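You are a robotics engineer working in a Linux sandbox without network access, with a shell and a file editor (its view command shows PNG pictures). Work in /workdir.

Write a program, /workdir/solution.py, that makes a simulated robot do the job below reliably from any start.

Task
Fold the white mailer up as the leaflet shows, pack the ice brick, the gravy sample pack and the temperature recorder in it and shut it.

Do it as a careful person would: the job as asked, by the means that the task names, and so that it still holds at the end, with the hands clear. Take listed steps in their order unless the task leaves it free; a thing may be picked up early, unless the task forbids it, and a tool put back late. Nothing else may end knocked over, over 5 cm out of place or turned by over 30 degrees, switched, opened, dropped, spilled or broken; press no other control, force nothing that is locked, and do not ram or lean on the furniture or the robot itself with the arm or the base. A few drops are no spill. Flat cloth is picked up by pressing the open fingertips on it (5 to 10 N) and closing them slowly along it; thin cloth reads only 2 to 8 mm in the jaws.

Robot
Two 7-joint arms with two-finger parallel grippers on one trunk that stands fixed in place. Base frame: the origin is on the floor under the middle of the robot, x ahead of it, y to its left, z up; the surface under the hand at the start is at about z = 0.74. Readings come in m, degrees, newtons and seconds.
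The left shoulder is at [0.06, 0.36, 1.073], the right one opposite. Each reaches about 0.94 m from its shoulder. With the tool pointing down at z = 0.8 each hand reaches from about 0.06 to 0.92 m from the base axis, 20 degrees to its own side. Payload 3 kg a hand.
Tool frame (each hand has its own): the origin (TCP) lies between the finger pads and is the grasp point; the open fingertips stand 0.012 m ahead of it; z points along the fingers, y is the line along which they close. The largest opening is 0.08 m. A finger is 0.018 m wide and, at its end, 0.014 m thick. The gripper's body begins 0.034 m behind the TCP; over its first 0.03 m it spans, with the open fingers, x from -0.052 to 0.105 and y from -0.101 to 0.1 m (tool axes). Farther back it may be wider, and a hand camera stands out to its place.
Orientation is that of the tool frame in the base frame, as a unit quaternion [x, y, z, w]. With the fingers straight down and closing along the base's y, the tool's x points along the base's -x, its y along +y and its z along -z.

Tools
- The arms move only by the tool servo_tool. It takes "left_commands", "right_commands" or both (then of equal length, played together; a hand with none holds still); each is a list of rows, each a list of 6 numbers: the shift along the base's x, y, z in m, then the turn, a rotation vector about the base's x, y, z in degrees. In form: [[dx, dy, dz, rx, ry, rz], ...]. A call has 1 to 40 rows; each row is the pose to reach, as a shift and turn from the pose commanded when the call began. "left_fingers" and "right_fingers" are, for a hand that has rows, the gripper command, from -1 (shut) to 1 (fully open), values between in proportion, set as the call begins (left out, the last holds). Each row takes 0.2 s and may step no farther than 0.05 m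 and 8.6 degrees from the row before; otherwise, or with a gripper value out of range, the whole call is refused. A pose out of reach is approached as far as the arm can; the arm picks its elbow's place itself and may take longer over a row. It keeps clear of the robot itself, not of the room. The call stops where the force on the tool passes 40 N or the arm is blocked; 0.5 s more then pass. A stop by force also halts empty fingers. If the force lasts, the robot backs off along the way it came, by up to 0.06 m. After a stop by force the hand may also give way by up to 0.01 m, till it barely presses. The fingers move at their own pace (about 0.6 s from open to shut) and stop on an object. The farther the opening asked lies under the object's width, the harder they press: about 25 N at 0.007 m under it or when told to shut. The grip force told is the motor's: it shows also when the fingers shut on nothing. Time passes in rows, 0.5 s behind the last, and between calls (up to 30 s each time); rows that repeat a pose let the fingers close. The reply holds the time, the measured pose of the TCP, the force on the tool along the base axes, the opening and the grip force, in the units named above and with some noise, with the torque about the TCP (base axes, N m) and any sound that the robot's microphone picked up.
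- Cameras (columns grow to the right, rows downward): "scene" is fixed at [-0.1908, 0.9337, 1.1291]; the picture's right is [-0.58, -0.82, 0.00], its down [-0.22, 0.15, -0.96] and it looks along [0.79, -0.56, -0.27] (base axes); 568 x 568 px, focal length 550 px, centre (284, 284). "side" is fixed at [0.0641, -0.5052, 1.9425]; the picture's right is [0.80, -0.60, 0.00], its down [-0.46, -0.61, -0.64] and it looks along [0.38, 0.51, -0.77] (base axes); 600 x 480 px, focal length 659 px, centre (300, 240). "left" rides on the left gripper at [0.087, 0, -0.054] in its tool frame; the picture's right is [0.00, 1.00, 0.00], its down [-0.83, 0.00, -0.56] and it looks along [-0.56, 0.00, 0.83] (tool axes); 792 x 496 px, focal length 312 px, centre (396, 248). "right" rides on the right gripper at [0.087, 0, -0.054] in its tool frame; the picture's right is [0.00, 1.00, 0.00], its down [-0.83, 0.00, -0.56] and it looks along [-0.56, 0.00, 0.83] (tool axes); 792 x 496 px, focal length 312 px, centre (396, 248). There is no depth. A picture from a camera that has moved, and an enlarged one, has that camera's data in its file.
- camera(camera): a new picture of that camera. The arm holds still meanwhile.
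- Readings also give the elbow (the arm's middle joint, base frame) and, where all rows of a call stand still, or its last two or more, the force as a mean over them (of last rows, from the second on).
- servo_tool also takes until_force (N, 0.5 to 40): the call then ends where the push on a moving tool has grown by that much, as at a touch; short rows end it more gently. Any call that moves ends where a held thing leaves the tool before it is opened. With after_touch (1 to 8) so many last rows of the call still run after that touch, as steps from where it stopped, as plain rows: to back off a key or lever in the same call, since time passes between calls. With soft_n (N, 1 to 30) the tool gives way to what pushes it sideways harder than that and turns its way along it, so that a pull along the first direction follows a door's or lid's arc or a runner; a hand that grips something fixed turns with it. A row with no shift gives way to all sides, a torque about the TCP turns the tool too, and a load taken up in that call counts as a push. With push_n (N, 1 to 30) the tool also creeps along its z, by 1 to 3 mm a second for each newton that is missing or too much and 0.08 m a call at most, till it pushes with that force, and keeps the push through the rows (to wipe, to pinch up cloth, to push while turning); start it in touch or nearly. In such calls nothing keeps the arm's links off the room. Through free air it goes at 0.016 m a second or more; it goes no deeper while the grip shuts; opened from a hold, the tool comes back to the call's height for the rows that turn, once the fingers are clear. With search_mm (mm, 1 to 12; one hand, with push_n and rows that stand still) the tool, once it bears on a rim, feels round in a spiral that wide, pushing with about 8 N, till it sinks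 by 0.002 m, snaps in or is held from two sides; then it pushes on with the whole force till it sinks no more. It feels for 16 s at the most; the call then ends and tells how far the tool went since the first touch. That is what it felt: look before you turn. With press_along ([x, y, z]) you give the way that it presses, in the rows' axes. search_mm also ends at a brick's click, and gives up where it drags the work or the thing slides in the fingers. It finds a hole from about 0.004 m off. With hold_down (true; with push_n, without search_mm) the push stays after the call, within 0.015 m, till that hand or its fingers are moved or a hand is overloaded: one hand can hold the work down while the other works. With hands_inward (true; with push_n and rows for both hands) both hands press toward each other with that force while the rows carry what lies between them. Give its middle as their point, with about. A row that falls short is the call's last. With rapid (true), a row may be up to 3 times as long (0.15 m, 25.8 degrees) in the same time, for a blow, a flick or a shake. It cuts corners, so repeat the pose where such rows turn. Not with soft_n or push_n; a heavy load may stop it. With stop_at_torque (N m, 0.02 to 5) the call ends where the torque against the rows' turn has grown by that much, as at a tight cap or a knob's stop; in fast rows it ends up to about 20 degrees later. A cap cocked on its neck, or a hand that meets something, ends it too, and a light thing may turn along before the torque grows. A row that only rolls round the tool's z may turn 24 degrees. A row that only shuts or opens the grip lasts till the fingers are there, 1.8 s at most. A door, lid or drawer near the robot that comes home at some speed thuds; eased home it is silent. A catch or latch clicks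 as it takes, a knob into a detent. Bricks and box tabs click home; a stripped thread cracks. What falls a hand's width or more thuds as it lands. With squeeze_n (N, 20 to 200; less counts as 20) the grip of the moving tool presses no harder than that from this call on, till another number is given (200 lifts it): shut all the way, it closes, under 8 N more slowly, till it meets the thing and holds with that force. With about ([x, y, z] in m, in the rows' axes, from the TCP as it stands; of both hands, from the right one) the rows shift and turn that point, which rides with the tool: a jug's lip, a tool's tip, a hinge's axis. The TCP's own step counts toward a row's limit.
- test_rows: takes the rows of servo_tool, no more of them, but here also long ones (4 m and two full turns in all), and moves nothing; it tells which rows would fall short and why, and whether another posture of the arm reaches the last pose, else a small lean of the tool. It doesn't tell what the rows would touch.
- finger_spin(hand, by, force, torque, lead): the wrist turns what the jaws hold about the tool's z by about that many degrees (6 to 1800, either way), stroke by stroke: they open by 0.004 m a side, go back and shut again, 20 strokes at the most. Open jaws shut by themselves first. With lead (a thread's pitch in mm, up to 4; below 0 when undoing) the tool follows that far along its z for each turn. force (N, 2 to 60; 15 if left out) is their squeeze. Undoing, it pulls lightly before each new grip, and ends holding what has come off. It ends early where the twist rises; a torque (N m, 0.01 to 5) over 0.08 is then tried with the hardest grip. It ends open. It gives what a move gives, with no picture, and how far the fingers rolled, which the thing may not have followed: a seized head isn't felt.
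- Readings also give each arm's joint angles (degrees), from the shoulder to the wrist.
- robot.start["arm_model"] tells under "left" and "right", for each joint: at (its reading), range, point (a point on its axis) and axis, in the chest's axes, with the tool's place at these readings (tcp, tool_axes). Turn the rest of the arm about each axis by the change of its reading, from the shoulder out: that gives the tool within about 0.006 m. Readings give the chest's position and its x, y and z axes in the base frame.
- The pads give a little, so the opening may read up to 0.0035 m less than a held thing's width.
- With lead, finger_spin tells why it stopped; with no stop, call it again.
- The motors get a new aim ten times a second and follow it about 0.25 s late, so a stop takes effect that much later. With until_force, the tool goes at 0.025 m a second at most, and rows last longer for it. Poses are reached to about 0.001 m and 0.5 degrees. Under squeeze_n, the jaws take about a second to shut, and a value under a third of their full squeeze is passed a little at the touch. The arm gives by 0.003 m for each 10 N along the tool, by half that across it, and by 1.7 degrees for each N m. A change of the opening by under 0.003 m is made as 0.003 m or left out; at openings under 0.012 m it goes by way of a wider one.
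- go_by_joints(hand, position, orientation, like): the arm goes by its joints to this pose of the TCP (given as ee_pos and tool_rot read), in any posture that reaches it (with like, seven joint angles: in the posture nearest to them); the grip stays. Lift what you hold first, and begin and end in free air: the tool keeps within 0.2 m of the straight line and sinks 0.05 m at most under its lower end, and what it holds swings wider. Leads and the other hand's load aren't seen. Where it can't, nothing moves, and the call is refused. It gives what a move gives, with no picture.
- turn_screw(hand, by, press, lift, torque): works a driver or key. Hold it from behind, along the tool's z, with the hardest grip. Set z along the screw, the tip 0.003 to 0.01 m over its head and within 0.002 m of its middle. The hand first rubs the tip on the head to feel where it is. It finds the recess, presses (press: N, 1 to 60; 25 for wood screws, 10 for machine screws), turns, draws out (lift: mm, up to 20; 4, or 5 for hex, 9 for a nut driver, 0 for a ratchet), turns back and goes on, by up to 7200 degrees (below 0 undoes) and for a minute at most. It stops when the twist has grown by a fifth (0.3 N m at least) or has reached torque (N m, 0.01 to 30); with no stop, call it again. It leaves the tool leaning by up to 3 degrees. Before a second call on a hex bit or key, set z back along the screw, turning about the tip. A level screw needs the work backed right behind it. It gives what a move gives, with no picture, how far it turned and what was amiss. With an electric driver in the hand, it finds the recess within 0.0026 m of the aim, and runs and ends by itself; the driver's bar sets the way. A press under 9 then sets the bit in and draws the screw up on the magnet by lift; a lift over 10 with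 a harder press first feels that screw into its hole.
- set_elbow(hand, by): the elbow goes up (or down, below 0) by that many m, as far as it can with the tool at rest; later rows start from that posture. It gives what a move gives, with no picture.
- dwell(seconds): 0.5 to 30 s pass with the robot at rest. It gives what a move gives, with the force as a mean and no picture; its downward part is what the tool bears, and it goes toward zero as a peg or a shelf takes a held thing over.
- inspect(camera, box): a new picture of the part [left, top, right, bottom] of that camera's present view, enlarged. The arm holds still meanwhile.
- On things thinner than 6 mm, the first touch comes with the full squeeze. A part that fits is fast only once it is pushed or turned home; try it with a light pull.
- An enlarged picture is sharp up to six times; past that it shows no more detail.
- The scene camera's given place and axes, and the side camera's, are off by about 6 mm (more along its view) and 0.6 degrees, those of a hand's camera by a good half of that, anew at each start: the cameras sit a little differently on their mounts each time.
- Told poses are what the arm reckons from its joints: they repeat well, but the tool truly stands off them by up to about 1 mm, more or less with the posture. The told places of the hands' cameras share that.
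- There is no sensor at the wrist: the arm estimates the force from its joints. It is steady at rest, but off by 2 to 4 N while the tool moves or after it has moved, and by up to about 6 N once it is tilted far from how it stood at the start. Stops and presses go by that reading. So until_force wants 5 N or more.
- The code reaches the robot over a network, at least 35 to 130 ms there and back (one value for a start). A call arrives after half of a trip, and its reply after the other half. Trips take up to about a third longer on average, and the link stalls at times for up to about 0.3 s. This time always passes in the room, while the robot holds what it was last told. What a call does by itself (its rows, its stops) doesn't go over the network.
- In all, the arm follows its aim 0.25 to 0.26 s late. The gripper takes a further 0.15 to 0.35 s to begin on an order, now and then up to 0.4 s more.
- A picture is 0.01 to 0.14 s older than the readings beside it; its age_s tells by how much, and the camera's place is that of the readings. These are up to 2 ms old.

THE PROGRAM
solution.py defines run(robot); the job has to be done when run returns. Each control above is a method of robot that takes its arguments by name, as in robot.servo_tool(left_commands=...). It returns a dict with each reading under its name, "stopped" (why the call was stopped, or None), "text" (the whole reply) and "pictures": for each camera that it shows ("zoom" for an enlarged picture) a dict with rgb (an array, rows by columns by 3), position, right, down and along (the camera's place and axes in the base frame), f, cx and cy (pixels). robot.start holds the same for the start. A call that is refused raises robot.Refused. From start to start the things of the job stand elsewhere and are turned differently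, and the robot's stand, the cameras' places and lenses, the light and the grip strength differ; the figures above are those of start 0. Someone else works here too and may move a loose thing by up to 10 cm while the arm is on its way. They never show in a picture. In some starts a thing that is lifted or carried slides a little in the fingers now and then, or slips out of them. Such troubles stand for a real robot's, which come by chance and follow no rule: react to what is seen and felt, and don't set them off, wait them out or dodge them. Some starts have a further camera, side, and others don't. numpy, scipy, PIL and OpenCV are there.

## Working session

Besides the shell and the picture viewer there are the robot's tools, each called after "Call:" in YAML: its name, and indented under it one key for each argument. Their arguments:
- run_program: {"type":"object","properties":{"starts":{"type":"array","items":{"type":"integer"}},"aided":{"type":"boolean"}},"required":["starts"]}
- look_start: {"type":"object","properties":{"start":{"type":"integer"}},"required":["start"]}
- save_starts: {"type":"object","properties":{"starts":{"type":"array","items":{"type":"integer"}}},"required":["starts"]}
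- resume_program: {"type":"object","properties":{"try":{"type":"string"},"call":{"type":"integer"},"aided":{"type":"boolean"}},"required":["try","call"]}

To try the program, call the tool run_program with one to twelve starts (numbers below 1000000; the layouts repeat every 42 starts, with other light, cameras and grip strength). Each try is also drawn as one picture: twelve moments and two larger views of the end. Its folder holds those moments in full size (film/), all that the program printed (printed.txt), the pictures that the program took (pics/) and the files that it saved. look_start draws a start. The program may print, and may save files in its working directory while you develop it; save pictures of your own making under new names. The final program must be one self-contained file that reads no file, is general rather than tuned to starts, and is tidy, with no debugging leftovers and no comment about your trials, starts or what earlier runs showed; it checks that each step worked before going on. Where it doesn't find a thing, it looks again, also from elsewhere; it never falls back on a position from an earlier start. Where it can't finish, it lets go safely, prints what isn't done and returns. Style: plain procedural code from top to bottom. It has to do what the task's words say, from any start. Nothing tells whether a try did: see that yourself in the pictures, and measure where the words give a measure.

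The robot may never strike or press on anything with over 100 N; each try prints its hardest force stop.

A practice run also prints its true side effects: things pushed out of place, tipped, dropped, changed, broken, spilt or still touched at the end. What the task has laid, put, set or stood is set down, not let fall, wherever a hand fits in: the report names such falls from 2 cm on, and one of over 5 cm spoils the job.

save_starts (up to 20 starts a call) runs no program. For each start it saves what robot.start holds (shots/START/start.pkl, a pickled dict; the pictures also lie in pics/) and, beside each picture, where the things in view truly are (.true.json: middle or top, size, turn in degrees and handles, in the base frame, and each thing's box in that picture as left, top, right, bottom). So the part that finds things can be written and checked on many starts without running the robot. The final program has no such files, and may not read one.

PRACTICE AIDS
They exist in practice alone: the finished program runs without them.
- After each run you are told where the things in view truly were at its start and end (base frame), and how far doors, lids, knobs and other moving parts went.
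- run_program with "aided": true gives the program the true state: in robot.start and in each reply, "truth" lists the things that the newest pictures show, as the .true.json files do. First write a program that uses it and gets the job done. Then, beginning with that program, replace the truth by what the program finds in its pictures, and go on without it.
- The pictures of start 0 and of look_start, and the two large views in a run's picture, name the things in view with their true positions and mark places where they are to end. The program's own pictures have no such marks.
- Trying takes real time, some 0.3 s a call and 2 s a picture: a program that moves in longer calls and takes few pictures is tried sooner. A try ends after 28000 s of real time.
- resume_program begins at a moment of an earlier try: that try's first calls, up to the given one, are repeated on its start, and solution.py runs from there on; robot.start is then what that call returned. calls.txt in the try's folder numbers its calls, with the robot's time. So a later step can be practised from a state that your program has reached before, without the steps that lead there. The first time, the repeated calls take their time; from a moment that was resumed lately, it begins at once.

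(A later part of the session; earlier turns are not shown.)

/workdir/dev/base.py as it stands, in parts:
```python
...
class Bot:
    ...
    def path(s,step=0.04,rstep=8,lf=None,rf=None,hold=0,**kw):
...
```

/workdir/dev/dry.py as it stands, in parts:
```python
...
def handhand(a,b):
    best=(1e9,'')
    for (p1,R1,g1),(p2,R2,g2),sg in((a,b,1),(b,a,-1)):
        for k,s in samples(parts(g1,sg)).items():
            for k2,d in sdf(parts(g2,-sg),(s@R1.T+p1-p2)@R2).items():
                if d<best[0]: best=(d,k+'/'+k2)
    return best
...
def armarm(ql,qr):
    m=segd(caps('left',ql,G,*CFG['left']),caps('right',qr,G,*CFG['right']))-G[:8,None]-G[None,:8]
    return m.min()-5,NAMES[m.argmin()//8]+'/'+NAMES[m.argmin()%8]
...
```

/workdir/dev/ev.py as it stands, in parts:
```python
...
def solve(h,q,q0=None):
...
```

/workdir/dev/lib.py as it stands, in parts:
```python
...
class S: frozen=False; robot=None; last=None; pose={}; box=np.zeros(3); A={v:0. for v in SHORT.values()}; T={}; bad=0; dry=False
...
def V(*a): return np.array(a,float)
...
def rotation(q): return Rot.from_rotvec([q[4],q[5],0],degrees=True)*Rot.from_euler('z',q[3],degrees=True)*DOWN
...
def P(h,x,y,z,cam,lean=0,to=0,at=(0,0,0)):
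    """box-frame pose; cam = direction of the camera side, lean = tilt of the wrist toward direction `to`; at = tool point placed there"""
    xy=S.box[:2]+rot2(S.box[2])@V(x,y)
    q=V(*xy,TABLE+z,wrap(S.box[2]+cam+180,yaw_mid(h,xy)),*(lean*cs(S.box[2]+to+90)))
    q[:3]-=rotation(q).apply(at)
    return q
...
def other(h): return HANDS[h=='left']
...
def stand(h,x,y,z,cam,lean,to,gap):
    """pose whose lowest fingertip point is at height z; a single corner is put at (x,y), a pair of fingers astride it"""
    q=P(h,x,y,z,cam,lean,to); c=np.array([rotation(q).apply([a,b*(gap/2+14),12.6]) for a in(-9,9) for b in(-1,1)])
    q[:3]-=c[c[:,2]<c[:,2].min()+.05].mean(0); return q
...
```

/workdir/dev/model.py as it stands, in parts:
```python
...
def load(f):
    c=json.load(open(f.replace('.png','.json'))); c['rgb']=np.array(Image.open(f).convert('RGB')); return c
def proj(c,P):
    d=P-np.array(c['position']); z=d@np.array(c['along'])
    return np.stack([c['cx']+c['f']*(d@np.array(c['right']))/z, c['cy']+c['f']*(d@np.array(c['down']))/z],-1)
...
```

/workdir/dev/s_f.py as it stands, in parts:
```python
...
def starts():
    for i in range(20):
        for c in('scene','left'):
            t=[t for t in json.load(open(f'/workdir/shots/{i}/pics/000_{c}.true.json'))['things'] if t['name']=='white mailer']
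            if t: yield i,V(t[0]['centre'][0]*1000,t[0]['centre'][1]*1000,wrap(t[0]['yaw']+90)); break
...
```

View /workdir/pics/a.png

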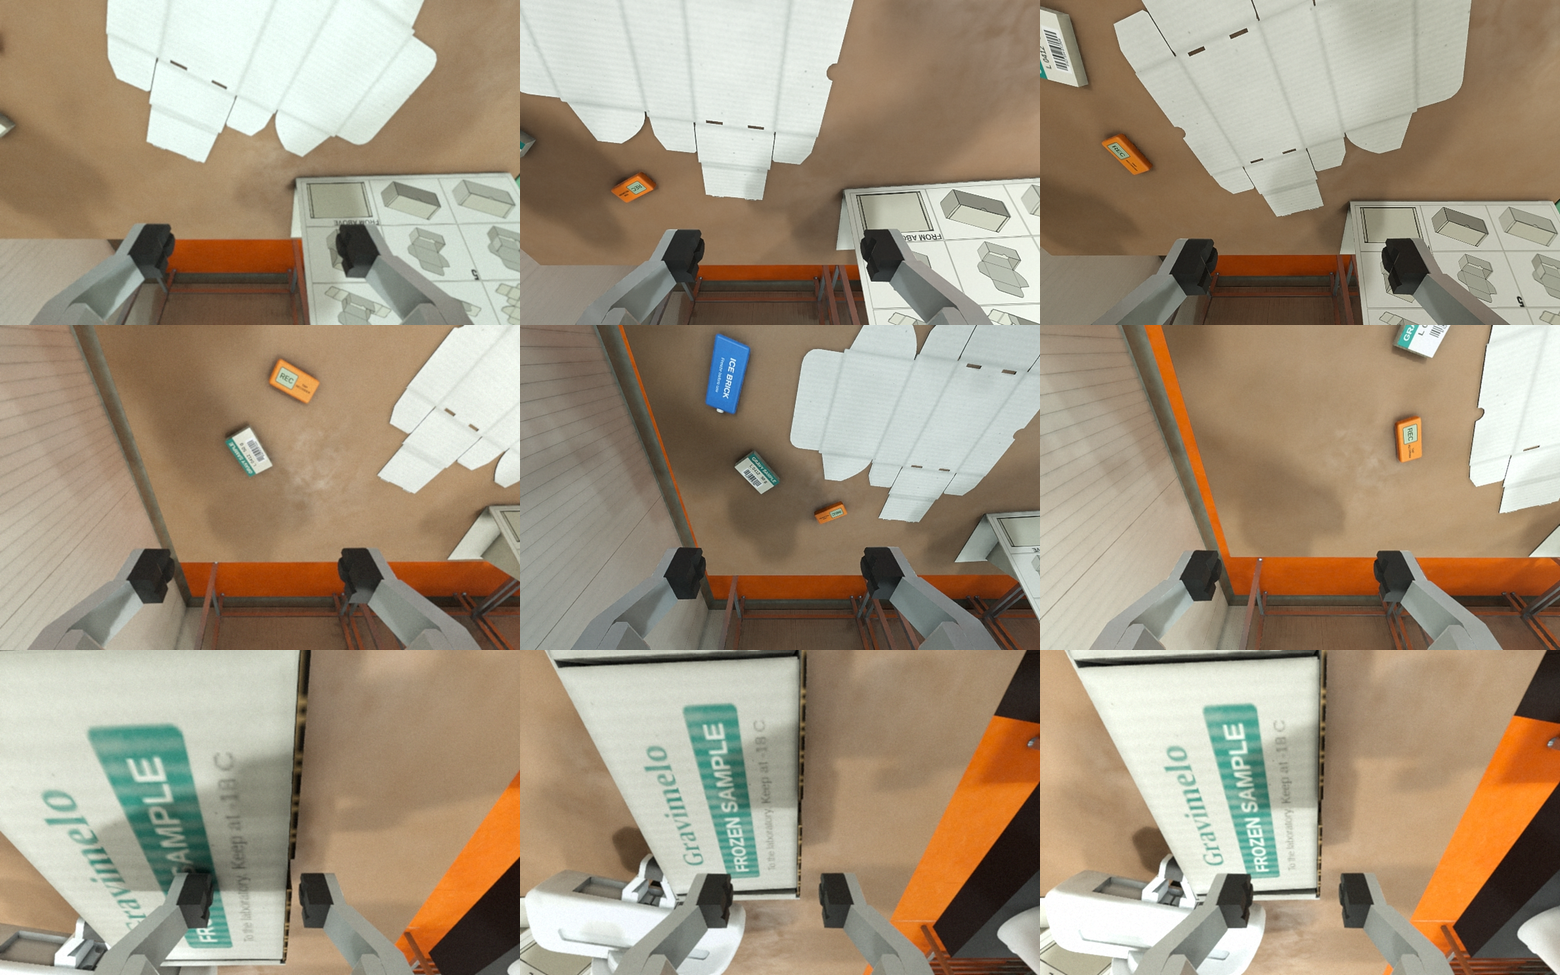

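```bash
cd /workdir && cat > dev/s_f2.py <<'E'
import sys,json,itertools; sys.path.insert(0,'/workdir/dev')
from ev import *
from s_f import starts
from multiprocessing import Pool
def worker(h,y,sl):
    k=1 if h=='left' else -1; out=[]
    side=np.sign(k*np.cos(np.radians(S.box[2])))   # box Y direction of own side
    for x,z,l in((-128,0,0),(-112,32,12),(-60,57,25),(-40,55,30)):
        v=V(-l,side*sl); out.append(P(h,x,y+side*0,z,180,np.linalg.norm(v),np.degrees(np.arctan2(v[1],v[0])),(-9,0,12.6)))
    return out
def job(a):
    i,S.box=a; out=[]
    for w in HANDS:
      o=other(w); H=[]
      for cam,lean in((0,22),(180,38)):
        q=stand(o,28,0,3,cam,lean,0,80); jh,mh,_=solve(o,q); H.append((cam,q,jh,mh))
      for sl in (0,20):
        W=worker(w,0,sl); J=[]; j=None; mw=1e9; j6=1e9
        for q in W: j,m,k=solve(w,q,j); J.append(j); mw=min(mw,m); j6=min(j6,j[5])
        if mw<0: out.append(f'{w[0]}{sl} --'); continue
        s=f'{w[0]}{sl} m{mw:.0f} j{j6:.0f}'
        for cam,q,jh,mh in H:
            d=min(armarm(*((a,jh) if w=='left' else (jh,a)))[0] for a in J)
            s+=f' c{cam}:{d:.0f}/{mh:.0f}' if mh>0 else f' c{cam}:--'
        out.append(s)
    return f'{i} {S.box.round()} '+' | '.join(out)
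if __name__=='__main__':
    for r in Pool(2).map(job,sorted(starts(),key=lambda a:a[1][2])): print(r)
E
time python3 dev/s_f2.py; python3 dev/ev.py
```

```text
7 [543. 179. -98.] l0 m39 j17 c0:61/47 c180:106/14 | l20 m16 j-17 c0:78/47 c180:96/14 | r0 -- | r20 --
9 [588. 178. -47.] l0 m18 j-15 c0:57/31 c180:90/23 | l20 m34 j18 c0:30/31 c180:59/23 | r0 m14 j56 c0:-33/30 c180:-23/45 | r20 m12 j21 c0:-6/30 c180:34/45
6 [548. 261. -40.] l0 m12 j-21 c0:57/4 c180:-- | l20 m26 j27 c0:9/4 c180:-- | r0 -- | r20 m10 j27 c0:-8/29 c180:55/54
2 [548. 176. -32.] l0 m3 j-30 c0:41/34 c180:86/20 | l20 m23 j8 c0:12/34 c180:40/20 | r0 m25 j44 c0:-11/42 c180:23/49 | r20 m30 j12 c0:26/42 c180:79/49
16 [473. 165. -23.] l0 -- | l20 m17 j15 c0:-18/43 c180:30/40 | r0 m27 j35 c0:-8/51 c180:64/57 | r20 m36 j3 c0:36/51 c180:96/57
19 [529. 244. -23.] l0 -- | l20 m19 j18 c0:-- c180:-- | r0 m29 j48 c0:-5/41 c180:45/54 | r20 m33 j16 c0:33/41 c180:85/54
1 [435. 200. -12.] l0 m4 j53 c0:31/41 c180:85/31 | l20 m3 j62 c0:-8/41 c180:61/31 | r0 m32 j29 c0:0/42 c180:69/55 | r20 m33 j0 c0:36/42 c180:96/55
15 [535. 204. -12.] l0 -- | l20 m22 j8 c0:-19/8 c180:-- | r0 m40 j31 c0:13/52 c180:64/52 | r20 m34 j1 c0:36/52 c180:96/52
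17 [561. 145. -10.] l0 m7 j-26 c0:25/21 c180:-- | l20 -- | r0 m45 j22 c0:26/47 c180:52/45 | r20 m26 j-7 c0:38/47 c180:95/45
11 [537. 253.  -6.] l0 -- | l20 m21 j12 c0:-- c180:-- | r0 m40 j32 c0:20/49 c180:68/54 | r20 m36 j3 c0:36/49 c180:96/54
13 [509. 205.  -1.] l0 -- | l20 m8 j9 c0:-35/10 c180:-- | r0 m48 j20 c0:28/55 c180:88/56 | r20 m25 j-8 c0:37/55 c180:95/56
0 [456. 249.   0.] l0 m8 j37 c0:26/12 c180:-- | l20 m4 j58 c0:-2/12 c180:-- | r0 m44 j25 c0:20/42 c180:87/55 | r20 m29 j-4 c0:36/42 c180:96/55
5 [470. 168.  11.] l0 m3 j-24 c0:-42/34 c180:-- | l20 -- | r0 m38 j5 c0:25/48 c180:93/60 | r20 m9 j-24 c0:45/48 c180:92/60
18 [480. 222.  16.] l0 m8 j-22 c0:-- c180:-- | l20 m3 j9 c0:-- c180:-- | r0 m41 j8 c0:26/45 c180:95/59 | r20 m16 j-17 c0:40/45 c180:93/59
4 [382. 284.  18.] l0 m3 j1 c0:-12/1 c180:-- | l20 -- | r0 m47 j14 c0:38/25 c180:99/37 | r20 m20 j-13 c0:37/25 c180:96/37
8 [508. 188.  28.] l0 m3 j-2 c0:-- c180:-- | l20 -- | r0 m30 j-3 c0:27/50 c180:90/59 | r20 m14 j-19 c0:50/50 c180:92/59
10 [626. 175.  38.] l0 m14 j15 c0:-- c180:-- | l20 m12 j-21 c0:-- c180:-- | r0 m33 j-0 c0:34/46 c180:86/46 | r20 m35 j2 c0:60/46 c180:94/46
3 [541. 143.  64.] l0 m3 j20 c0:-- c180:-- | l20 m4 j-11 c0:-- c180:-- | r0 m26 j-7 c0:60/48 c180:85/54 | r20 m49 j16 c0:36/48 c180:85/54
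12 [608. 291.  71.] l0 m5 j20 c0:-- c180:-- | l20 m21 j-12 c0:-- c180:-- | r0 m41 j15 c0:39/56 c180:85/58 | r20 m29 j36 c0:51/56 c180:94/58
14 [574. 244. 109.] l0 m3 j31 c0:-- c180:-- | l20 m3 j55 c0:-- c180:-- | r0 m39 j36 c0:27/38 c180:86/44 | r20 m39 j6 c0:57/38 c180:96/44
[[-164.0, 164.0], [-99.0, 99.0], [-164.0, 164.0], [6.0, 174.0], [-164.0, 164.0], [-33.0, 179.0], [-209.0, 119.0]]
real	0m3.748s
user	0m5.897s
sys	0m0.336s
```

```bash
cd /workdir && cat > dev/s_f2.py <<'E'
import sys,json,itertools; sys.path.insert(0,'/workdir/dev')
from ev import *
from multiprocessing import Pool
def worker(h,y,lm):
    return [P(h,x,yy,z,180,l,180,(-9,0,12.6)) for x,yy,z,l in((-128,0,0,0),(-112,y,32,lm*.4),(-60,y,57,lm*.8),(-42,y,54,lm))]
def job(a):
    S.box=V(*a); out=[]
    for w,lm,y,cam,lean,X in(('right',25,-48,180,38,38),('right',20,-48,0,22,28),('left',15,48,0,22,28),('left',20,48,180,38,38)):
        o=other(w); y*=np.sign(np.cos(np.radians(a[2]))+.1)
        q=stand(o,X,0,3,cam,lean,0,80); jh,mh,_=solve(o,q)
        W=worker(w,y,lm); J=[]; j=None; mw=1e9; j6=1e9
        for p in W: j,m,k=solve(w,p,j); J.append(j); mw=min(mw,m); j6=min(j6,j[5])
        if mw<0 or mh<0: out.append(('w--' if mw<0 else 'h--').ljust(19)); continue
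        d=min(armarm(*((b,jh) if w=='left' else (jh,b)))[0] for b in J)
        T=lambda p,g:(p[:3],rotation(p).as_matrix(),g)
        e=handhand(*((T(W[-1],40),T(q,80)) if w=='left' else (T(q,80),T(W[-1],40))))[0]
        out.append(f'm{min(mw,mh):.0f} j{j6:.0f} a{d:.0f} h{e:.0f}'.ljust(19))
    return f'{a[0]},{a[1]},{a[2]:4d} '+'|'.join(out)
if __name__=='__main__':
    for r in Pool(2).map(job,[(x,y,t) for t in(-150,-110,-70,-45,-30,0,40,80,120,160) for x,y in((420,270),(470,160),(600,150),(600,280))]): print(r)
E
time python3 dev/s_f2.py
```

```text
420,270,-150 w--                |w--                |m24 j15 a16 h32    |m27 j15 a16 h25    
470,160,-150 m3 j63 a-9 h28     |m3 j63 a-66 h36    |m34 j25 a32 h32    |m3 j25 a40 h25     
600,150,-150 w--                |w--                |m42 j41 a25 h32    |m15 j41 a64 h25    
600,280,-150 w--                |w--                |m31 j37 a15 h32    |m35 j37 a68 h25    
420,270,-110 w--                |w--                |m12 j6 a28 h32     |m10 j6 a85 h25     
470,160,-110 w--                |w--                |m21 j13 a57 h32    |m4 j13 a109 h25    
600,150,-110 w--                |w--                |m45 j27 a50 h32    |m28 j27 a109 h25   
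600,280,-110 w--                |w--                |m31 j26 a46 h32    |m25 j26 a93 h25    
420,270, -70 w--                |w--                |m8 j-4 a9 h32      |m8 j-4 a13 h25     
470,160, -70 m3 j52 a14 h28     |m3 j52 a-51 h36    |m17 j2 a24 h32     |m17 j1 a66 h25     
600,150, -70 w--                |w--                |m40 j16 a19 h32    |m40 j15 a61 h25    
600,280, -70 w--                |w--                |m1 j15 a15 h32     |m16 j15 a49 h25    
420,270, -45 m5 j55 a30 h28     |m7 j54 a-44 h36    |m7 j65 a56 h32     |m7 j61 a92 h25     
470,160, -45 m12 j41 a44 h28    |m15 j40 a-38 h36   |m11 j-5 a56 h32    |m11 j-13 a82 h25   
600,150, -45 m20 j47 a-10 h28   |m23 j46 a-26 h36   |m32 j7 a45 h32     |m22 j1 a90 h25     
600,280, -45 w--                |w--                |h--                |h--                
420,270, -30 m18 j45 a48 h28    |m22 j45 a-29 h36   |m7 j32 a-39 h32    |m7 j32 a1 h25      
470,160, -30 m24 j33 a63 h28    |m28 j33 a-10 h36   |m9 j-10 a46 h32    |m8 j-20 a78 h25    
600,150, -30 m29 j36 a-1 h28    |m38 j36 a0 h36     |m19 j3 a38 h32     |h--                
600,280, -30 w--                |w--                |h--                |h--                
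420,270,   0 m46 j23 a95 h28    |m34 j26 a12 h36    |m3 j22 a-35 h32    |h--                
470,160,   0 m43 j10 a90 h28    |m46 j14 a14 h36    |m10 j-11 a11 h32   |m9 j-24 a74 h25    
600,150,   0 m33 j13 a49 h28    |m43 j18 a14 h36    |h--                |h--                
600,280,   0 m31 j30 a39 h28    |m31 j35 a12 h36    |h--                |h--                
420,270,  40 m34 j1 a90 h28     |m29 j9 a13 h36     |h--                |h--                
470,160,  40 m26 j-7 a88 h28    |m34 j1 a31 h36     |m5 j7 a-44 h32     |h--                
600,150,  40 m35 j2 a91 h28     |m43 j10 a38 h36    |h--                |h--                
600,280,  40 m46 j15 a88 h28    |m45 j23 a21 h36    |h--                |h--                
420,270,  80 m28 j8 a90 h28     |m23 j15 a13 h36    |h--                |h--                
470,160,  80 m36 j6 a88 h28     |m29 j11 a22 h36    |m3 j17 a-55 h32    |h--                
600,150,  80 m49 j20 a97 h28    |m50 j25 a34 h36    |h--                |h--                
600,280,  80 m33 j31 a91 h28    |m29 j37 a30 h36    |h--                |h--                
420,270, 120 m18 j23 a101 h28   |m23 j25 a24 h36    |m3 j23 a-56 h32    |h--                
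470,160, 120 h--                |m16 j24 a32 h36    |m3 j40 a-62 h32    |m28 j40 a7 h25     
600,150, 120 m15 j38 a114 h28   |m32 j38 a59 h36    |m10 j52 a-50 h32   |h--                
600,280, 120 w--                |w--                |h--                |h--                
420,270, 160 h--                |h--                |m30 j23 a-30 h32   |m38 j23 a-1 h25    
470,160, 160 m3 j45 a9 h28      |m4 j45 a36 h36     |m35 j36 a-8 h32    |m51 j36 a-7 h25    
600,150, 160 w--                |w--                |m35 j51 a-4 h32    |m35 j51 a4 h25     
600,280, 160 w--                |w--                |h--                |h--                
real	0m6.728s
user	0m12.035s
sys	0m0.084s
```

```bash
cd /workdir
python3 - <<'E'
import sys,json,glob; sys.path.insert(0,'dev')
import numpy as np,cv2
from model import load,proj
from PIL import Image
tiles={}
for i in range(20):
    c=load(f'shots/{i}/pics/000_right.png')
    for t in json.load(open(f'shots/{i}/pics/000_right.true.json'))['things']:
        if t['name'] in('ice brick','gravy sample pack','temperature recorder') and 'box' in t:
            b=t['box']
            if b[0]<5 or b[1]<5 or b[2]>787 or b[3]>330: continue
            X,Y=np.meshgrid(np.arange(-70,70,.5),np.arange(-45,45,.5)); a=np.radians(t['yaw'])
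            P=np.stack([X*np.cos(a)-Y*np.sin(a),X*np.sin(a)+Y*np.cos(a),0*X+t['size'][2]*500],-1)/1000+t['centre']
            uv=proj(c,P).astype(np.float32)-.5; im=cv2.remap(c['rgb'],uv[...,0],uv[...,1],cv2.INTER_CUBIC)
            L,W=t['size'][0]*1000,t['size'][1]*1000
            cv2.rectangle(im,(int(140-L),int(90-W)),(int(140+L),int(90+W)),(255,0,0),1); cv2.putText(im,f"{i} {L:.0f}x{W:.0f}",(2,12),0,.45,(0,0,0),1)
            tiles.setdefault(t['name'],[]).append(im)
rows=[np.hstack((v*5)[:5]) for v in tiles.values()]
Image.fromarray(np.vstack(rows)).save('pics/a.png')
E
grep -l test_rows runs/*/solution.py | head; ls runs/066_start3/pics | grep right.png
```

```text
runs/007_start0/solution.py
262_right.png
265_right.png
269_right.png
274_right.png
278_right.png
281_right.png
286_right.png
289_right.png
293_right.png
```

View /workdir/pics/a.png

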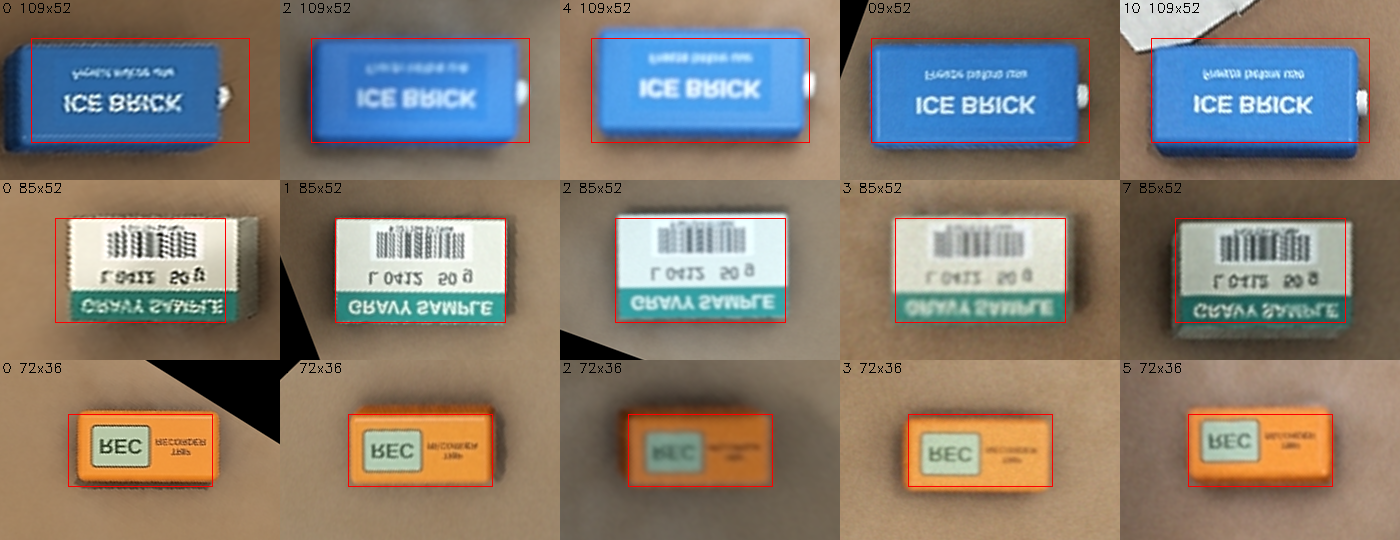

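```bash
cd /workdir && grep -n test_rows runs/007_start0/solution.py; cat runs/007_start0/printed.txt | head -20 | cut -c1-400; ls runs/007_start0; for r in 064 066 070 071; do d=$(ls -d runs/${r}_*); stat -c '%y %n' $d/solution.py $d/film.png; done; cat runs/064_start3/log.txt | cut -c1-220 | tail -32
```

```text
83:            r=robot.test_rows(left_commands=rows)
calls.txt
film
film.png
log.txt
pics
printed.txt
solution.py
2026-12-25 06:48:32.877277653 +0000 runs/064_start3/solution.py
1970-01-01 00:00:00.000000000 +0000 runs/064_start3/film.png
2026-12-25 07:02:05.503430383 +0000 runs/066_start3/solution.py
1970-01-01 00:00:00.000000000 +0000 runs/066_start3/film.png
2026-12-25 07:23:00.182049388 +0000 runs/070_start3/solution.py
1970-01-01 00:00:00.000000000 +0000 runs/070_start3/film.png
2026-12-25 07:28:42.233774058 +0000 runs/071_start3/solution.py
1970-01-01 00:00:00.000000000 +0000 runs/071_start3/film.png
[begin]  M(531,113,2) th0 tilt0 Rt=88 Ri=91 Ro=90 RFe=90 F=88 RBe=90
[pinch]  d(0,0,2) th1 tilt0 RFe=90 Ri=91 Rt=88 Ro=90 F=88 RBe=90 B=88 LBe=-23 r box[-60.4 -69.7  55.8] e[0.4 0.3 0.3] F[-2.   0.8 -1.4] g2.5
seat r box[-60.  -69.5  55.8] e[0.8 0.5 2.3] F[-0.3  0.4  6.4] g2.5
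[carried]  d(1,-1,2) th0 tilt0 RFe=90 Ri=91 Rt=88 Ro=90 F=88 RBe=90 B=88
[LBe]  d(0,0,3) th0 tilt0 LBe=91 RFe=90 Ri=91 Rt=88 Ro=90 F=88 RBe=90
[LFe]  d(2,-2,3) th-1 tilt0 LFe=90 RFe=90 Ri=91 Rt=88 LBe=47 Ro=90 F=88 RBe=90
[ears]  d(1,-3,2) th-1 tilt0 RFe=90 LFe=146 LBe=136 Ri=91 Rt=88 Ro=90 F=88 RBe=90 l box[-0.3 87.1 45.1] e[-0.3  1.7 -0.4] F[-0.2  3.9  0. ] g55.9
[ears rest]  d(1,-1,2) th0 tilt0 RFe=90 Ri=91 Rt=88 Ro=90 F=88 LBe=82 LFe=88 RBe=90
[tilted]  d(1,-1,13) th0 tilt6 RFe=90 Ri=91 Rt=88 Ro=90 F=88 RBe=90 B=90
[under]  d(1,-1,13) th0 tilt6 RFe=90 Ri=91 Rt=88 Ro=90 F=88 RBe=90 LFe=88 LBe=82 l box[ -5.1 197.1  49.3] e[-0.1 -0.1 -0.3] F[-3.4  1.2 -2.7] g79.8
[28]  d(2,0,3) th0 tilt0 Li=7 RFe=90 Lt=8 Ri=91 Rt=88 Ro=90 F=88 Lo=23 RBe=90 LFe=88
[60]  d(1,-2,2) th0 tilt0 RFe=90 Li=7 Ri=91 Rt=88 Ro=90 F=88 Lt=8 RBe=90 Lo=53 LFe=88
[90]  d(1,-1,2) th0 tilt0 RFe=90 Li=6 Ri=91 Rt=88 Ro=90 F=88 Lt=7 RBe=90 l box[ -4.7  76.7 158.2] e[0.3 0.7 0.1] F[-2.5 -0.6 -1.8] g79.8
[bent]  d(1,-1,2) th0 tilt0 RFe=90 Li=13 Ri=91 Rt=88 Ro=90 F=88 Lt=45 RBe=90 l box[ -4.3  41.1 142.2] e[0.7 0.2 1.7] F[-1.3  1.5  1.2] g79.8
[rest]  d(1,-1,2) th0 tilt0 RFe=90 Ri=91 Rt=88 Ro=90 F=88 RBe=90 Lt=24 B=89
[up]  d(1,-2,2) th0 tilt0 Lt=44 Li=8 RFe=90 Lo=90 LFe=90 LBe=90 Ri=91 Rt=88 Ro=90 F=88 l box[-5.  96.5 81.8] e[ 0.   0.4 -0.1] F[-2.9  2.8 -0.1] g45.8
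[z]  d(1,-1,2) th0 tilt0 Li=34 Lo=90 Lt=100 LFe=90 RFe=90 LBe=90 Ri=91 Rt=88 Ro=90 F=88 RBe=90 l box[-4.4 76.9 48.8] e[ 0.6 -0.4  1.2] F[-1.4 -0.1  1.7] g46.0
[g34]  d(1,0,2) th0 tilt0 Li=47 Lo=90 Lt=100 LFe=90 LBe=90 RFe=90 Ri=91 Rt=88 Ro=90 F=88 RBe=90 l box[-4.5 82.8 47.1] e[ 0.5 -0.5  0.5] F[ 0.6 -1.  -0.1] g34.3
[g24]  d(1,0,3) th0 tilt0 Li=59 Lo=90 Lt=99 LFe=90 LBe=90 RFe=90 Ri=91 Rt=88 Ro=90 F=88 RBe=90 l box[-4.7 87.5 46.6] e[ 0.3 -0.8 -0. ] F[-0.7 -3.5 -1.4] g24.6
[g16]  d(1,1,3) th0 tilt1 Li=73 Lo=89 Lt=92 LFe=90 LBe=90 RFe=90 Ri=91 Rt=88 Ro=90 F=88 RBe=90 l box[-5.  90.8 47.3] e[ 0.  -1.5  0.7] F[ 0.1 -4.4  0.4] g20.0
[shut]  d(1,1,2) th0 tilt0 Li=95 Lo=89 Lt=76 LFe=90 LBe=90 RFe=90 Ri=91 Rt=88 Ro=90 F=88 RBe=90 l box[-4.6 93.4 47.3] e[ 0.4 -1.9  2.7] F[-1.2 -5.1  3. ] g14.7
[creep]  d(2,0,2) th0 tilt0 Li=109 Lo=90 Lt=71 LFe=90 LBe=90 RFe=90 Ri=92 Rt=88 Ro=90 F=87 RBe=90 l box[-4.3 94.8 46.6] e[ 0.7 -0.5  2. ] F[ 0.4 -1.9 -1. ] g9.0
  text: ['heard: click, click']
[g9.5]  d(1,-1,2) th0 tilt0 Li=99 Lo=90 LFe=90 Lt=80 LBe=90 RFe=90 Ri=92 Rt=88 Ro=90 F=88 RBe=90 l box[-2.5 93.6 39.3] e[ 1.5 -0.9  6.3] F[-3.6  2.1 10.4] g10.8
[open]  d(1,0,2) th0 tilt1 Li=99 Lo=90 Lt=80 LFe=90 LBe=90 RFe=90 Ri=92 Rt=88 Ro=90 F=88 RBe=90
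[off]  d(1,0,2) th0 tilt0 RFe=90 Lt=80 Ri=92 Rt=88 Ro=90 F=88 Li=99 Lo=90 LFe=90 LBe=90
```

```bash
cd /workdir && cat runs/060_start3/log.txt | cut -c1-200; cat runs/061_start3/log.txt | cut -c1-200 | tail -14; cat runs/063_start3/log.txt | cut -c1-230 | tail -18; head -14 runs/045_start3/log.txt | cut -c1-200
```

```text
[begin]  M(542,131,55) th-50 tilt63 F=52 B=62
l box[ 32.   69.4 156.4] e[-0.6 -0.3  0.6] F[ 1.9 -1.2  1.5] g2.5
[down]  d(1,-1,2) th-50 tilt1 F=87 lid=-3 B=18
[free]  M(526,132,21) th-65 tilt19 F=60 lid=-2 B=24
[90]  d(-5,0,2) th-66 tilt0 lid=4 B=86 r box[ 76.6  39.8 120.9] e[ 0.2 -0.9  0.1] F[-1.6  1.2  0.7] g49.9
[120]  d(-5,0,1) th-66 tilt0 B=114 F=60 r box[43.1 40.3 65.3] e[ 0.4 -0.3  1.9] F[ 1.8 -0.3  3.4] g49.9
[138]  d(-5,0,2) th-66 tilt0 B=134 F=60 r box[25.4 40.1 55.8] e[ 0.6 -1.   0.5] F[ 1.8 -1.3  2.7] g50.1
[143]  d(-5,0,1) th-66 tilt0 B=137 LBe=-3 F=60 RBe=-3 r box[23.  40.3 53.4] e[0.3 0.1 2.6] F[-1.3  1.3  6. ] g49.9
[148]  d(-5,0,1) th-66 tilt0 B=140 LBe=-7 F=60 RBe=-7 r box[20.8 40.4 50.6] e[0.  0.9 4.3] F[-4.3  0.4  8.8] g49.7
[153]  d(-5,0,1) th-66 tilt0 B=142 LBe=-13 F=60 RBe=-13 r box[19.7 40.7 48.2] e[0.4 0.7 6.4] F[-1.5  0.8 11. ] g49.7
[158]  d(-5,0,1) th-66 tilt0 B=145 LBe=-19 F=60 RBe=-19 r box[17.9 40.7 45.9] e[0.2 1.2 8.6] F[-3.3  1.6 15.3] g49.7
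[163]  d(-5,0,1) th-66 tilt0 B=148 LBe=-27 F=60 RBe=-27 r box[16.1 40.8 43.5] e[ 0.1  1.7 10.7] F[-4.5 -0.1 17.3] g49.7
[held]  d(-5,0,1) th-66 tilt0 B=152 LBe=-46 F=60 RBe=-46
[rest]  d(-5,0,2) th-66 tilt0 LBe=-24 B=92 F=60
[rest]  d(-6,-2,1) th-66 tilt0 LBe=-24 B=91 RBe=-24
[begin]  M(522,137,1) th-66 tilt0 LBe=-24 B=91 RBe=-24 F=60
[pinch]  M(524,137,1) th-66 tilt0 F=79 B=86 LBe=-24 l box[-69.3  68.4  57.8] e[0.1 0.3 3.1] F[-2.   0.5  9. ] g2.8
[carried]  d(0,2,2) th0 tilt0 F=88 B=86 LBe=-24
[RBe]  d(-1,2,2) th0 tilt0 RBe=78 F=88 B=92 LBe=-23
[RFe]  d(2,3,2) th1 tilt0 RFe=82 RBe=40 F=88 B=90 LBe=-23
[ears]  d(2,4,2) th1 tilt0 RFe=142 RBe=134 F=88 B=89 r box[ -0.2 -86.2  46.2] e[-0.2 -2.9  0.7] F[-2.  -2.7  1.5] g55.4
[ears rest]  d(0,2,1) th0 tilt0 F=88 RBe=80 RFe=85 B=82 LBe=-23
[tilted]  d(1,4,9) th0 tilt3 F=87 Lo=2 B=82 LBe=-23 RFe=85 RBe=80
[under]  d(1,7,6) th0 tilt2 Ri=2 Rt=2 F=88 Ro=3 Lo=2 RFe=85 RBe=80 B=82 LBe=-23 r box[  -5.  -199.2   50.7] e[ 0.  -2.   1.1] F[-0.4  0.1 -0.1] g79.8
[28]  d(1,3,1) th0 tilt0 Ri=9 Rt=10 F=88 Ro=21 RFe=85 RBe=80 B=82 LBe=-23
[60]  d(2,3,1) th1 tilt0 Ri=7 F=88 Rt=8 Ro=52 RFe=85 RBe=81 B=82 LBe=-23
[90]  d(1,3,2) th1 tilt0 Ri=6 F=88 Rt=7 Ro=83 RFe=89 RBe=88 r box[ -5.1 -76.9 158.5] e[-0.1 -0.9  0.4] F[-1.4  0.   1.3] g79.6
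[bent]  d(1,3,1) th0 tilt0 Ri=12 F=88 Rt=43 Ro=90 RFe=90 RBe=90 r box[ -5.3 -41.2 142.4] e[-0.3 -0.3  1.9] F[1.1 0.4 1.9] g79.1
[rest]  d(1,2,2) th0 tilt0 F=88 Rt=23 B=81 LBe=-23
[begin]  M(531,112,2) th0 tilt0 F=88 Rt=23 B=81 LBe=-23
[up]  d(0,0,2) th0 tilt0 Rt=43 Ri=8 Ro=90 RFe=90 RBe=90 F=87 B=81 r box[ -4.7 -96.7  82.8] e[ 0.3 -0.6  0.9] F[-0.4 -2.4  1.2] g45.3
[z]  d(0,1,1) th0 tilt0 Ri=60 Ro=88 Rt=77 RFe=89 RBe=89 F=87 B=82 r box[ -5.3 -77.4  48. ] e[-0.3 -0.1  0.4] F[-1.2  1.6  2.5] g45.8
  stopped: stopped in row 5 (right hand): the held thing left the tool; the commanded  of 7 l box[-61.3  68.1  58.2] e[0.  0.4 0. ] F[-1.1  0.1  0.9] g2.8 r box[ -5.1 -82.7  47.4] e[-0.1  0.6  0.8] F[ 0.8  2.1 -0.2] g34.0
[g34]  d(1,0,2) th0 tilt0 Ri=66 Ro=88 Rt=82 RFe=89 RBe=89 F=87 B=83 r box[ -5.1 -82.7  47.4] e[0. 0. 0.] F[ 0.8  2.1 -0.2] g34.0
[g24]  d(1,0,2) th0 tilt0 Ri=77 Ro=89 Rt=83 RFe=89 RBe=89 F=87 B=83 r box[ -5.2 -88.   46.9] e[-0.2  0.3  0.3] F[-0.3  3.9  1.3] g24.4
[g16]  d(0,0,2) th0 tilt0 Ri=86 Ro=89 Rt=82 RFe=89 RBe=89 F=87 B=83 r box[ -5.3 -91.2  46.6] e[-0.3  1.1 -0. ] F[-1.5  3.1  0.6] g17.7
[shut]  d(1,0,2) th0 tilt0 Ri=110 Ro=90 Rt=70 RFe=90 RBe=90 F=87 B=83 r box[ -4.5 -93.9  46.8] e[0.5 1.4 2.2] F[-2.2  2.4  2.9] g9.0
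[push]  d(1,0,2) th0 tilt0 Ri=110 Ro=90 Rt=70 RFe=90 RBe=90 F=87 B=83 r box[ -4.4 -93.8  46.8] e[0.6 1.5 2.2] F[-4.2  0.  13. ] g9.0
[push12]  d(1,0,1) th0 tilt0 Ri=107 Ro=90 RFe=90 Rt=69 RBe=90 F=87 B=83 r box[ -4.  -92.3  40. ] e[ 1.   3.  -4.6] F[-4.7  1.1 20.5] g12.4
[push]  d(1,0,2) th0 tilt0 Ri=110 Ro=90 RFe=90 Rt=71 RBe=90 F=87 B=83 r box[ -3.9 -93.9  40.2] e[ 1.1  1.4 -4.4] F[-2.3  3.  11.7] g9.0
[push12]  d(1,0,1) th0 tilt0 Ri=109 Ro=90 RFe=90 Rt=70 RBe=90 F=87 B=83 r box[ -3.8 -93.7  40. ] e[ 1.2  1.6 -4.6] F[-5.7 -0.7 19.9] g12.0
[push]  d(1,0,2) th0 tilt0 Ri=109 Ro=90 RFe=90 Rt=71 RBe=90 F=87 B=83 r box[ -3.9 -93.9  40.1] e[ 1.1  1.4 -4.5] F[ 0.3  4.2 10.9] g9.0
  text: ['heard: click, click']
[push12]  d(1,0,2) th0 tilt0 Ri=92 Ro=90 RFe=90 Rt=89 RBe=90 F=87 B=88 r box[ -4.3 -93.   38.1] e[ 0.7  2.3 -6.5] F[-4.8  0.9 18.4] g12.0
[open]  d(0,1,2) th0 tilt0 Ri=91 Ro=90 RFe=90 Rt=88 RBe=90 F=88 B=88
[off]  d(0,1,2) th0 tilt0 Rt=88 Ri=91 Ro=90 RFe=90 F=88 RBe=90
[begin]  M(541,143,1) th64 tilt0
[zoom]  M(541,143,1) th64 tilt0
[ push]  M(541,143,1) th64 tilt0 r box[-136.1   -0.3   13.6] e[-2.  -4.1  0.8] F[-3.4 -9.1  6.1] g40.0
[ s1]  M(542,143,1) th64 tilt0 F=21 r box[-131.6    0.2   38.9] e[-2.5 -6.  -2. ] F[ -6.7 -14.    1.5] g40.0
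[ rest]  M(542,143,1) th64 tilt0 F=5
[ top]  M(541,143,1) th64 tilt0 F=108 r box[-56.9  -0.9  59. ] e[-0.7 -1.5  0.4] F[-1.2 -2.6  0.4] g39.8
[ rest]  M(541,143,1) th64 tilt0 F=62
[pinch]  M(539,142,2) th64 tilt0 F=65 r box[-79.5 -61.   48.8] e[-0.5 -0.2  0.2] F[-0.9  2.3  0.7] g2.8
[zoom]  M(499,5,2) th72 tilt0 F=84
r box[-63.5 -61.   53.5] e[-0.1 -0.3  0.2] F[0.5 0.3 0.2] g2.5
[30]  M(500,10,38) th72 tilt23 lid=11 F=84 B=13 l box[210.8  34.5  17. ] e[ 0.  -0.1  0. ] F[ 1.3  0.7 26.2] g60.0 r box[-37.5 -61.  110.4] e[-0.9 -4.   0.5] F[-1.2 -7.1  0.7] g2.8
[60]  M(508,33,53) th72 tilt60 F=47 B=60 l box[186.6  35.1  17. ] e[0. 0. 0.] F[ 1.   3.5 28.4] g60.0 r box[-12.9 -60.9 154.2] e[ 0.4 -3.1  1.8] F[ 3.6 -4.3  4.4] g2.8
[85]  M(519,68,61) th72 tilt97 F=7 B=97 l box[149.9  34.7  17. ] e[0. 0. 0.] F[ 0.9  3.4 28.6] g60.0 r box[ 21.2 -61.3 169.7] e[ 0.2 -2.3  1.6] F[ 3.9 -2.7  2.6] g2.8
  text: ['right hand OOR: row 7 (row 7: the arm would meet the other arm; short by 0.006 m and 1.0 degrees)']
```

```bash
cd /workdir && sed -n 78,90p runs/007_start0/solution.py | cut -c1-200; head -8 runs/007_start0/log.txt | cut -c1-330; cat runs/066_start3/log.txt | cut -c1-200 | sed -E 's/ (L|R)(i|t|o|Fe|Be)=-?[0-9]+//g'; cat runs/070_start3/log.txt | cut -c1-200 | sed -E 's/ (L|R)(i|t|o|Fe|Be)=-?[0-9]+//g' | head -24; cat runs/071_start3/log.txt | sed -E 's/ (L|R)(i|t|o|Fe|Be)=-?[0-9]+//g'
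```

```text
        b.go('left',V(0.55,0.4,0.9),rz(ly)*DOWN,f=-1)
        b.go('right',P,rz(ry_)*DOWN,f=-1)
        print('R',ry_,'L',ly,b.last['right_joint angles'],b.last['left_joint angles'])
        for dx in (-0.15,-0.1,0,0.1,0.15,0.2):
            rows=[[dx,0,-0.05,0,0,0]]+[[dx,-0.1-0.01*k,-0.05,0,0,0] for k in range(39)]
            r=robot.test_rows(left_commands=rows)
            print(dx,r['text'][:300])
    sys.stdout.flush()
R 90 L -90 [21.3, 29.3, 15.2, 114.0, -12.1, 38.5, -46.2] [1.8, 6.8, -6.3, 138.9, 1.4, 34.4, -95.7]
-0.15 left hand would fall short: row 24, 25, 26, 27, 28, 29, 30, 31, 32, 33, 34, 35, 36, 37, 38, 39, 40 (row 24: the arm would meet the other arm; short by 0.01 m and 0.0 degrees; no clear posture reaches the last pose from here; it does with the tool turned by [30.0, 0.0, 0.0] degrees about the base axe
-0.1 left hand would fall short: row 23, 24, 25, 26, 27, 28, 29, 30, 31, 32, 33, 34, 35, 36, 37, 38, 39, 40 (row 23: the arm would meet the other arm; short by 0.005 m and 0.0 degrees; no clear posture reaches the last pose from here)
0 left hand would fall short: row 23, 24, 25, 26, 27, 28, 29, 30, 31, 32, 33, 34, 35, 36, 37, 38, 39, 40 (row 23: the arm would meet the other arm; short by 0.01 m and 0.0 degrees; no clear posture reaches the last pose from here)
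0.1 left hand would fall short: row 26, 27, 28, 29, 30, 31, 32, 33, 34, 35, 36, 37, 38, 39, 40 (row 26: the arm would meet the other arm; short by 0.01 m and 0.0 degrees; no clear posture reaches the last pose from here)
0.15 left hand would fall short: row 26, 27, 28, 29, 30, 31, 32, 33, 34, 35, 36, 37, 38, 39, 40 (row 26: the arm would meet the other arm; short by 0.01 m and 0.0 degrees; no clear posture reaches the last pose from here)
0.2 left hand would fall short: row 29, 30, 31, 32, 33, 34, 35, 36, 37, 38, 39, 40 (row 29: the arm would meet the other arm; short by 0.01 m and 0.0 degrees; no clear posture reaches the last pose from here)
R -90 L 90 [-9.0, 40.5, 47.9, 112.3, -42.0, 46.0, -207.4] [13.8, 7.0, -18.2, 139.0, 3.8, 34.2, 82.4]
[begin]  M(546,-30,2) th0 tilt0 F=88
[press]  d(1,-1,2) th0 tilt0 F=88 B=89 l box[-3.8 92.9 38.1] e[ 1.2 -1.1  7.1] F[-2.7  0.8 15.7] g39.8
[free]  M(547,79,1) th0 tilt0 F=89 B=89
[lift]  d(0,0,1) th0 tilt0 F=89 r box[-127.3 -343.2  130.7] e[0.7 0.8 0.1] F[ 0.3  1.3 -0.2] g51.5
weight [1.2 2.1 0.1]
[in]  d(0,0,1) th0 tilt0 B=89 F=89 r box[ 0.2 28.1 39.3] e[0.7 0.1 0.3] F[ 0.3 -0.1 -0.6] g51.5
[back]  d(4,0,1) th-1 tilt0 B=89 F=89 r box[ 6.2 27.5 39.5] e[ 0.7 -0.5  0.5] F[-0.8  0.3  0.5] g51.5
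[out]  d(4,0,1) th-1 tilt0 F=89 B=89
ice brick [ 7. 26.] 11.0 0.0
[lift]  d(4,0,1) th-1 tilt0 B=89 r box[ 125.9 -298.6  131.1] e[ 0.9 -0.6  0.5] F[-1.7  1.5 -0.1] g51.5
weight [-2.6 -0.3 -2. ]
[in]  d(4,0,1) th-1 tilt0 B=89 F=89 r box[  3.9 -28.3  39.6] e[ 0.9 -0.3  0.6] F[-0.5  1.7 -0.8] g51.5
[out]  d(4,0,1) th-1 tilt0 F=89 B=89
gravy sample pack [  5. -29.] 11.0 180.0
[lift]  d(4,0,1) th-1 tilt0 B=89 F=89 r box[  15.8 -276.3  130.4] e[ 0.8 -0.3  0.8] F[-1.6  1.5 -1.2] g35.4
weight [-1.4  0.8 -2.8]
[in]  d(4,0,1) th-1 tilt0 B=89 F=89 r box[ 3.8 -0.2 41.2] e[ 0.8 -0.2  0.6] F[ 1.3  1.6 -0.5] g35.4
[out]  d(4,0,1) th-1 tilt0 F=89 B=89
temperature recorder [ 6. -1.] 28.0 0.0
[packed]  d(4,0,1) th-1 tilt0 F=89 B=89
[begin]  M(551,79,1) th-1 tilt0 F=89 B=89
[hold]  d(0,0,1) th-1 tilt0 F=89 B=89 l box[-43.6  95.4  55.8] e[ 0.4  0.3 -0.2] F[-0.2 -1.4 -0.7] g9.2
[pinch]  d(-0,1,2) th-1 tilt0 F=89 B=89
[tuck]  d(-0,1,1) th0 tilt0 tuck=97 F=89
[rest]  d(-0,1,2) th0 tilt0 F=89 B=89 tuck=57
[w45]  d(-1,1,3) th-1 tilt1 Rw=33 F=89
[in]  d(-0,1,2) th0 tilt0 Rw=128 F=89 tuck=57
[shut]  d(-0,1,2) th0 tilt0 Rw=155 F=89 tuck=56
r box[ 54.2 -71.6 136.7] e[ 0.4 -1.1 -0.1] F[-1.5  0.8  0.5] g15.6
[held]  d(-0,1,2) th0 tilt0 Rw=155 F=89 tuck=56
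[wing]  d(-0,1,2) th0 tilt0 F=89 Rw=93 B=90
[hold]  d(0,-2,1) th-1 tilt0 F=90 Rw=100 B=90 tuck=56 r box[-43.8 -96.3  55.5] e[ 0.2 -1.3 -0.5] F[0.3 0.  0.1] g9.4
[w45]  d(0,-2,3) th0 tilt1 Lw=35 F=90 Rw=102
[in]  d(1,-2,1) th-1 tilt0 Lw=128 tuck=56 F=90 Rw=101
[shut]  d(1,-2,1) th-1 tilt0 Lw=155 F=90 tuck=56 Rw=100
l box[ 53.5  70.1 136.8] e[-0.1 -0.3  0. ] F[-2.3 -1.9 -1.4] g16.1
[held]  d(1,-2,1) th-1 tilt0 Lw=155 F=90 tuck=56 Rw=100
[wing]  d(1,-2,1) th-1 tilt0 F=90 Rw=100 Lw=92 B=91
[free]  d(1,-2,1) th-1 tilt0 Rw=93 tuck=56 F=90 B=91 Lw=92
[V]  d(1,-2,1) th-1 tilt0 tuck=107 Lw=92 Rw=93 B=90
[l25]  d(1,-2,1) th-1 tilt0 tuck=108 lid=23 Rw=93 Lw=92 F=90 B=91
r box[ -3.8  -1.5 165.1] e[ 0.  -1.5  1.1] F[-1.6  0.7  3.6] g42.6
[l50]  d(3,-2,1) th-1 tilt0 tuck=105 lid=49 F=90 Lw=92 Rw=92 B=91
r box[-32.7  -1.  129.8] e[-0.4 -1.   0.5] F[-1.9  3.2  2.5] g43.0
[begin]  M(552,77,1) th-1 tilt0 F=90 Rw=100 Lw=92 B=91
[free]  d(0,0,1) th-1 tilt0 B=91 Lw=92 F=90 tuck=56 Rw=93
[V]  d(0,0,1) th-1 tilt0 tuck=111 B=90 Lw=92 Rw=93
[l25]  d(0,0,1) th-1 tilt0 tuck=112 lid=22 B=91 Lw=92 Rw=93
r box[ -1.9   0.1 162.9] e[0.6 0.1 1.7] F[-0.4  2.2  5.4] g42.3
[l50]  d(1,0,1) th-1 tilt0 tuck=111 lid=48 B=91 Lw=92 F=90 Rw=92
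r box[-30.7   0.4 128.7] e[-0.7  0.4  1.2] F[-0.6  1.8  1.8] g42.3
[l57]  d(1,0,1) th-1 tilt0 tuck=110 lid=55 B=91 F=90 Lw=92 Rw=92
r box[-35.8   0.5 118.2] e[-0.9  0.5  1.5] F[-3.5  1.4  3.5] g42.3
[l63]  d(2,0,1) th0 tilt0 tuck=109 lid=61 F=90 B=91 Lw=92 Rw=92
r box[-39.5   0.7 108.4] e[-1.4  0.7  1.2] F[-2.7  3.9  2.1] g42.6
[upright]  d(1,-1,1) th1 tilt0 tuck=104 lid=67 B=91 F=89 Lw=92 Rw=92
[90]  d(1,0,1) th1 tilt0 lid=89 tuck=91 F=89 B=91 Lw=92 Rw=92 r box[-43.2   0.7  84.9] e[-0.2  0.7  0.3] F[-0.2  1.4  1.5] g41.6
[pressed]  d(1,0,1) th1 tilt0 lid=91 tuck=88 F=89 Lw=92 B=91 Rw=92
r box[-42.8   0.7  81.2] e[0.1 0.7 2.2] F[-1.5  1.1  4.7] g41.6
[off]  d(1,0,1) th1 tilt0 Lw=92 B=91 lid=91 F=89 tuck=88 Rw=92
[later]  d(1,0,1) th1 tilt0 Lw=92 B=91 lid=91 F=89 tuck=88 Rw=92
[end]  d(1,0,1) th1 tilt0 Lw=92 B=91 lid=91 tuck=88 F=89 Rw=92
```

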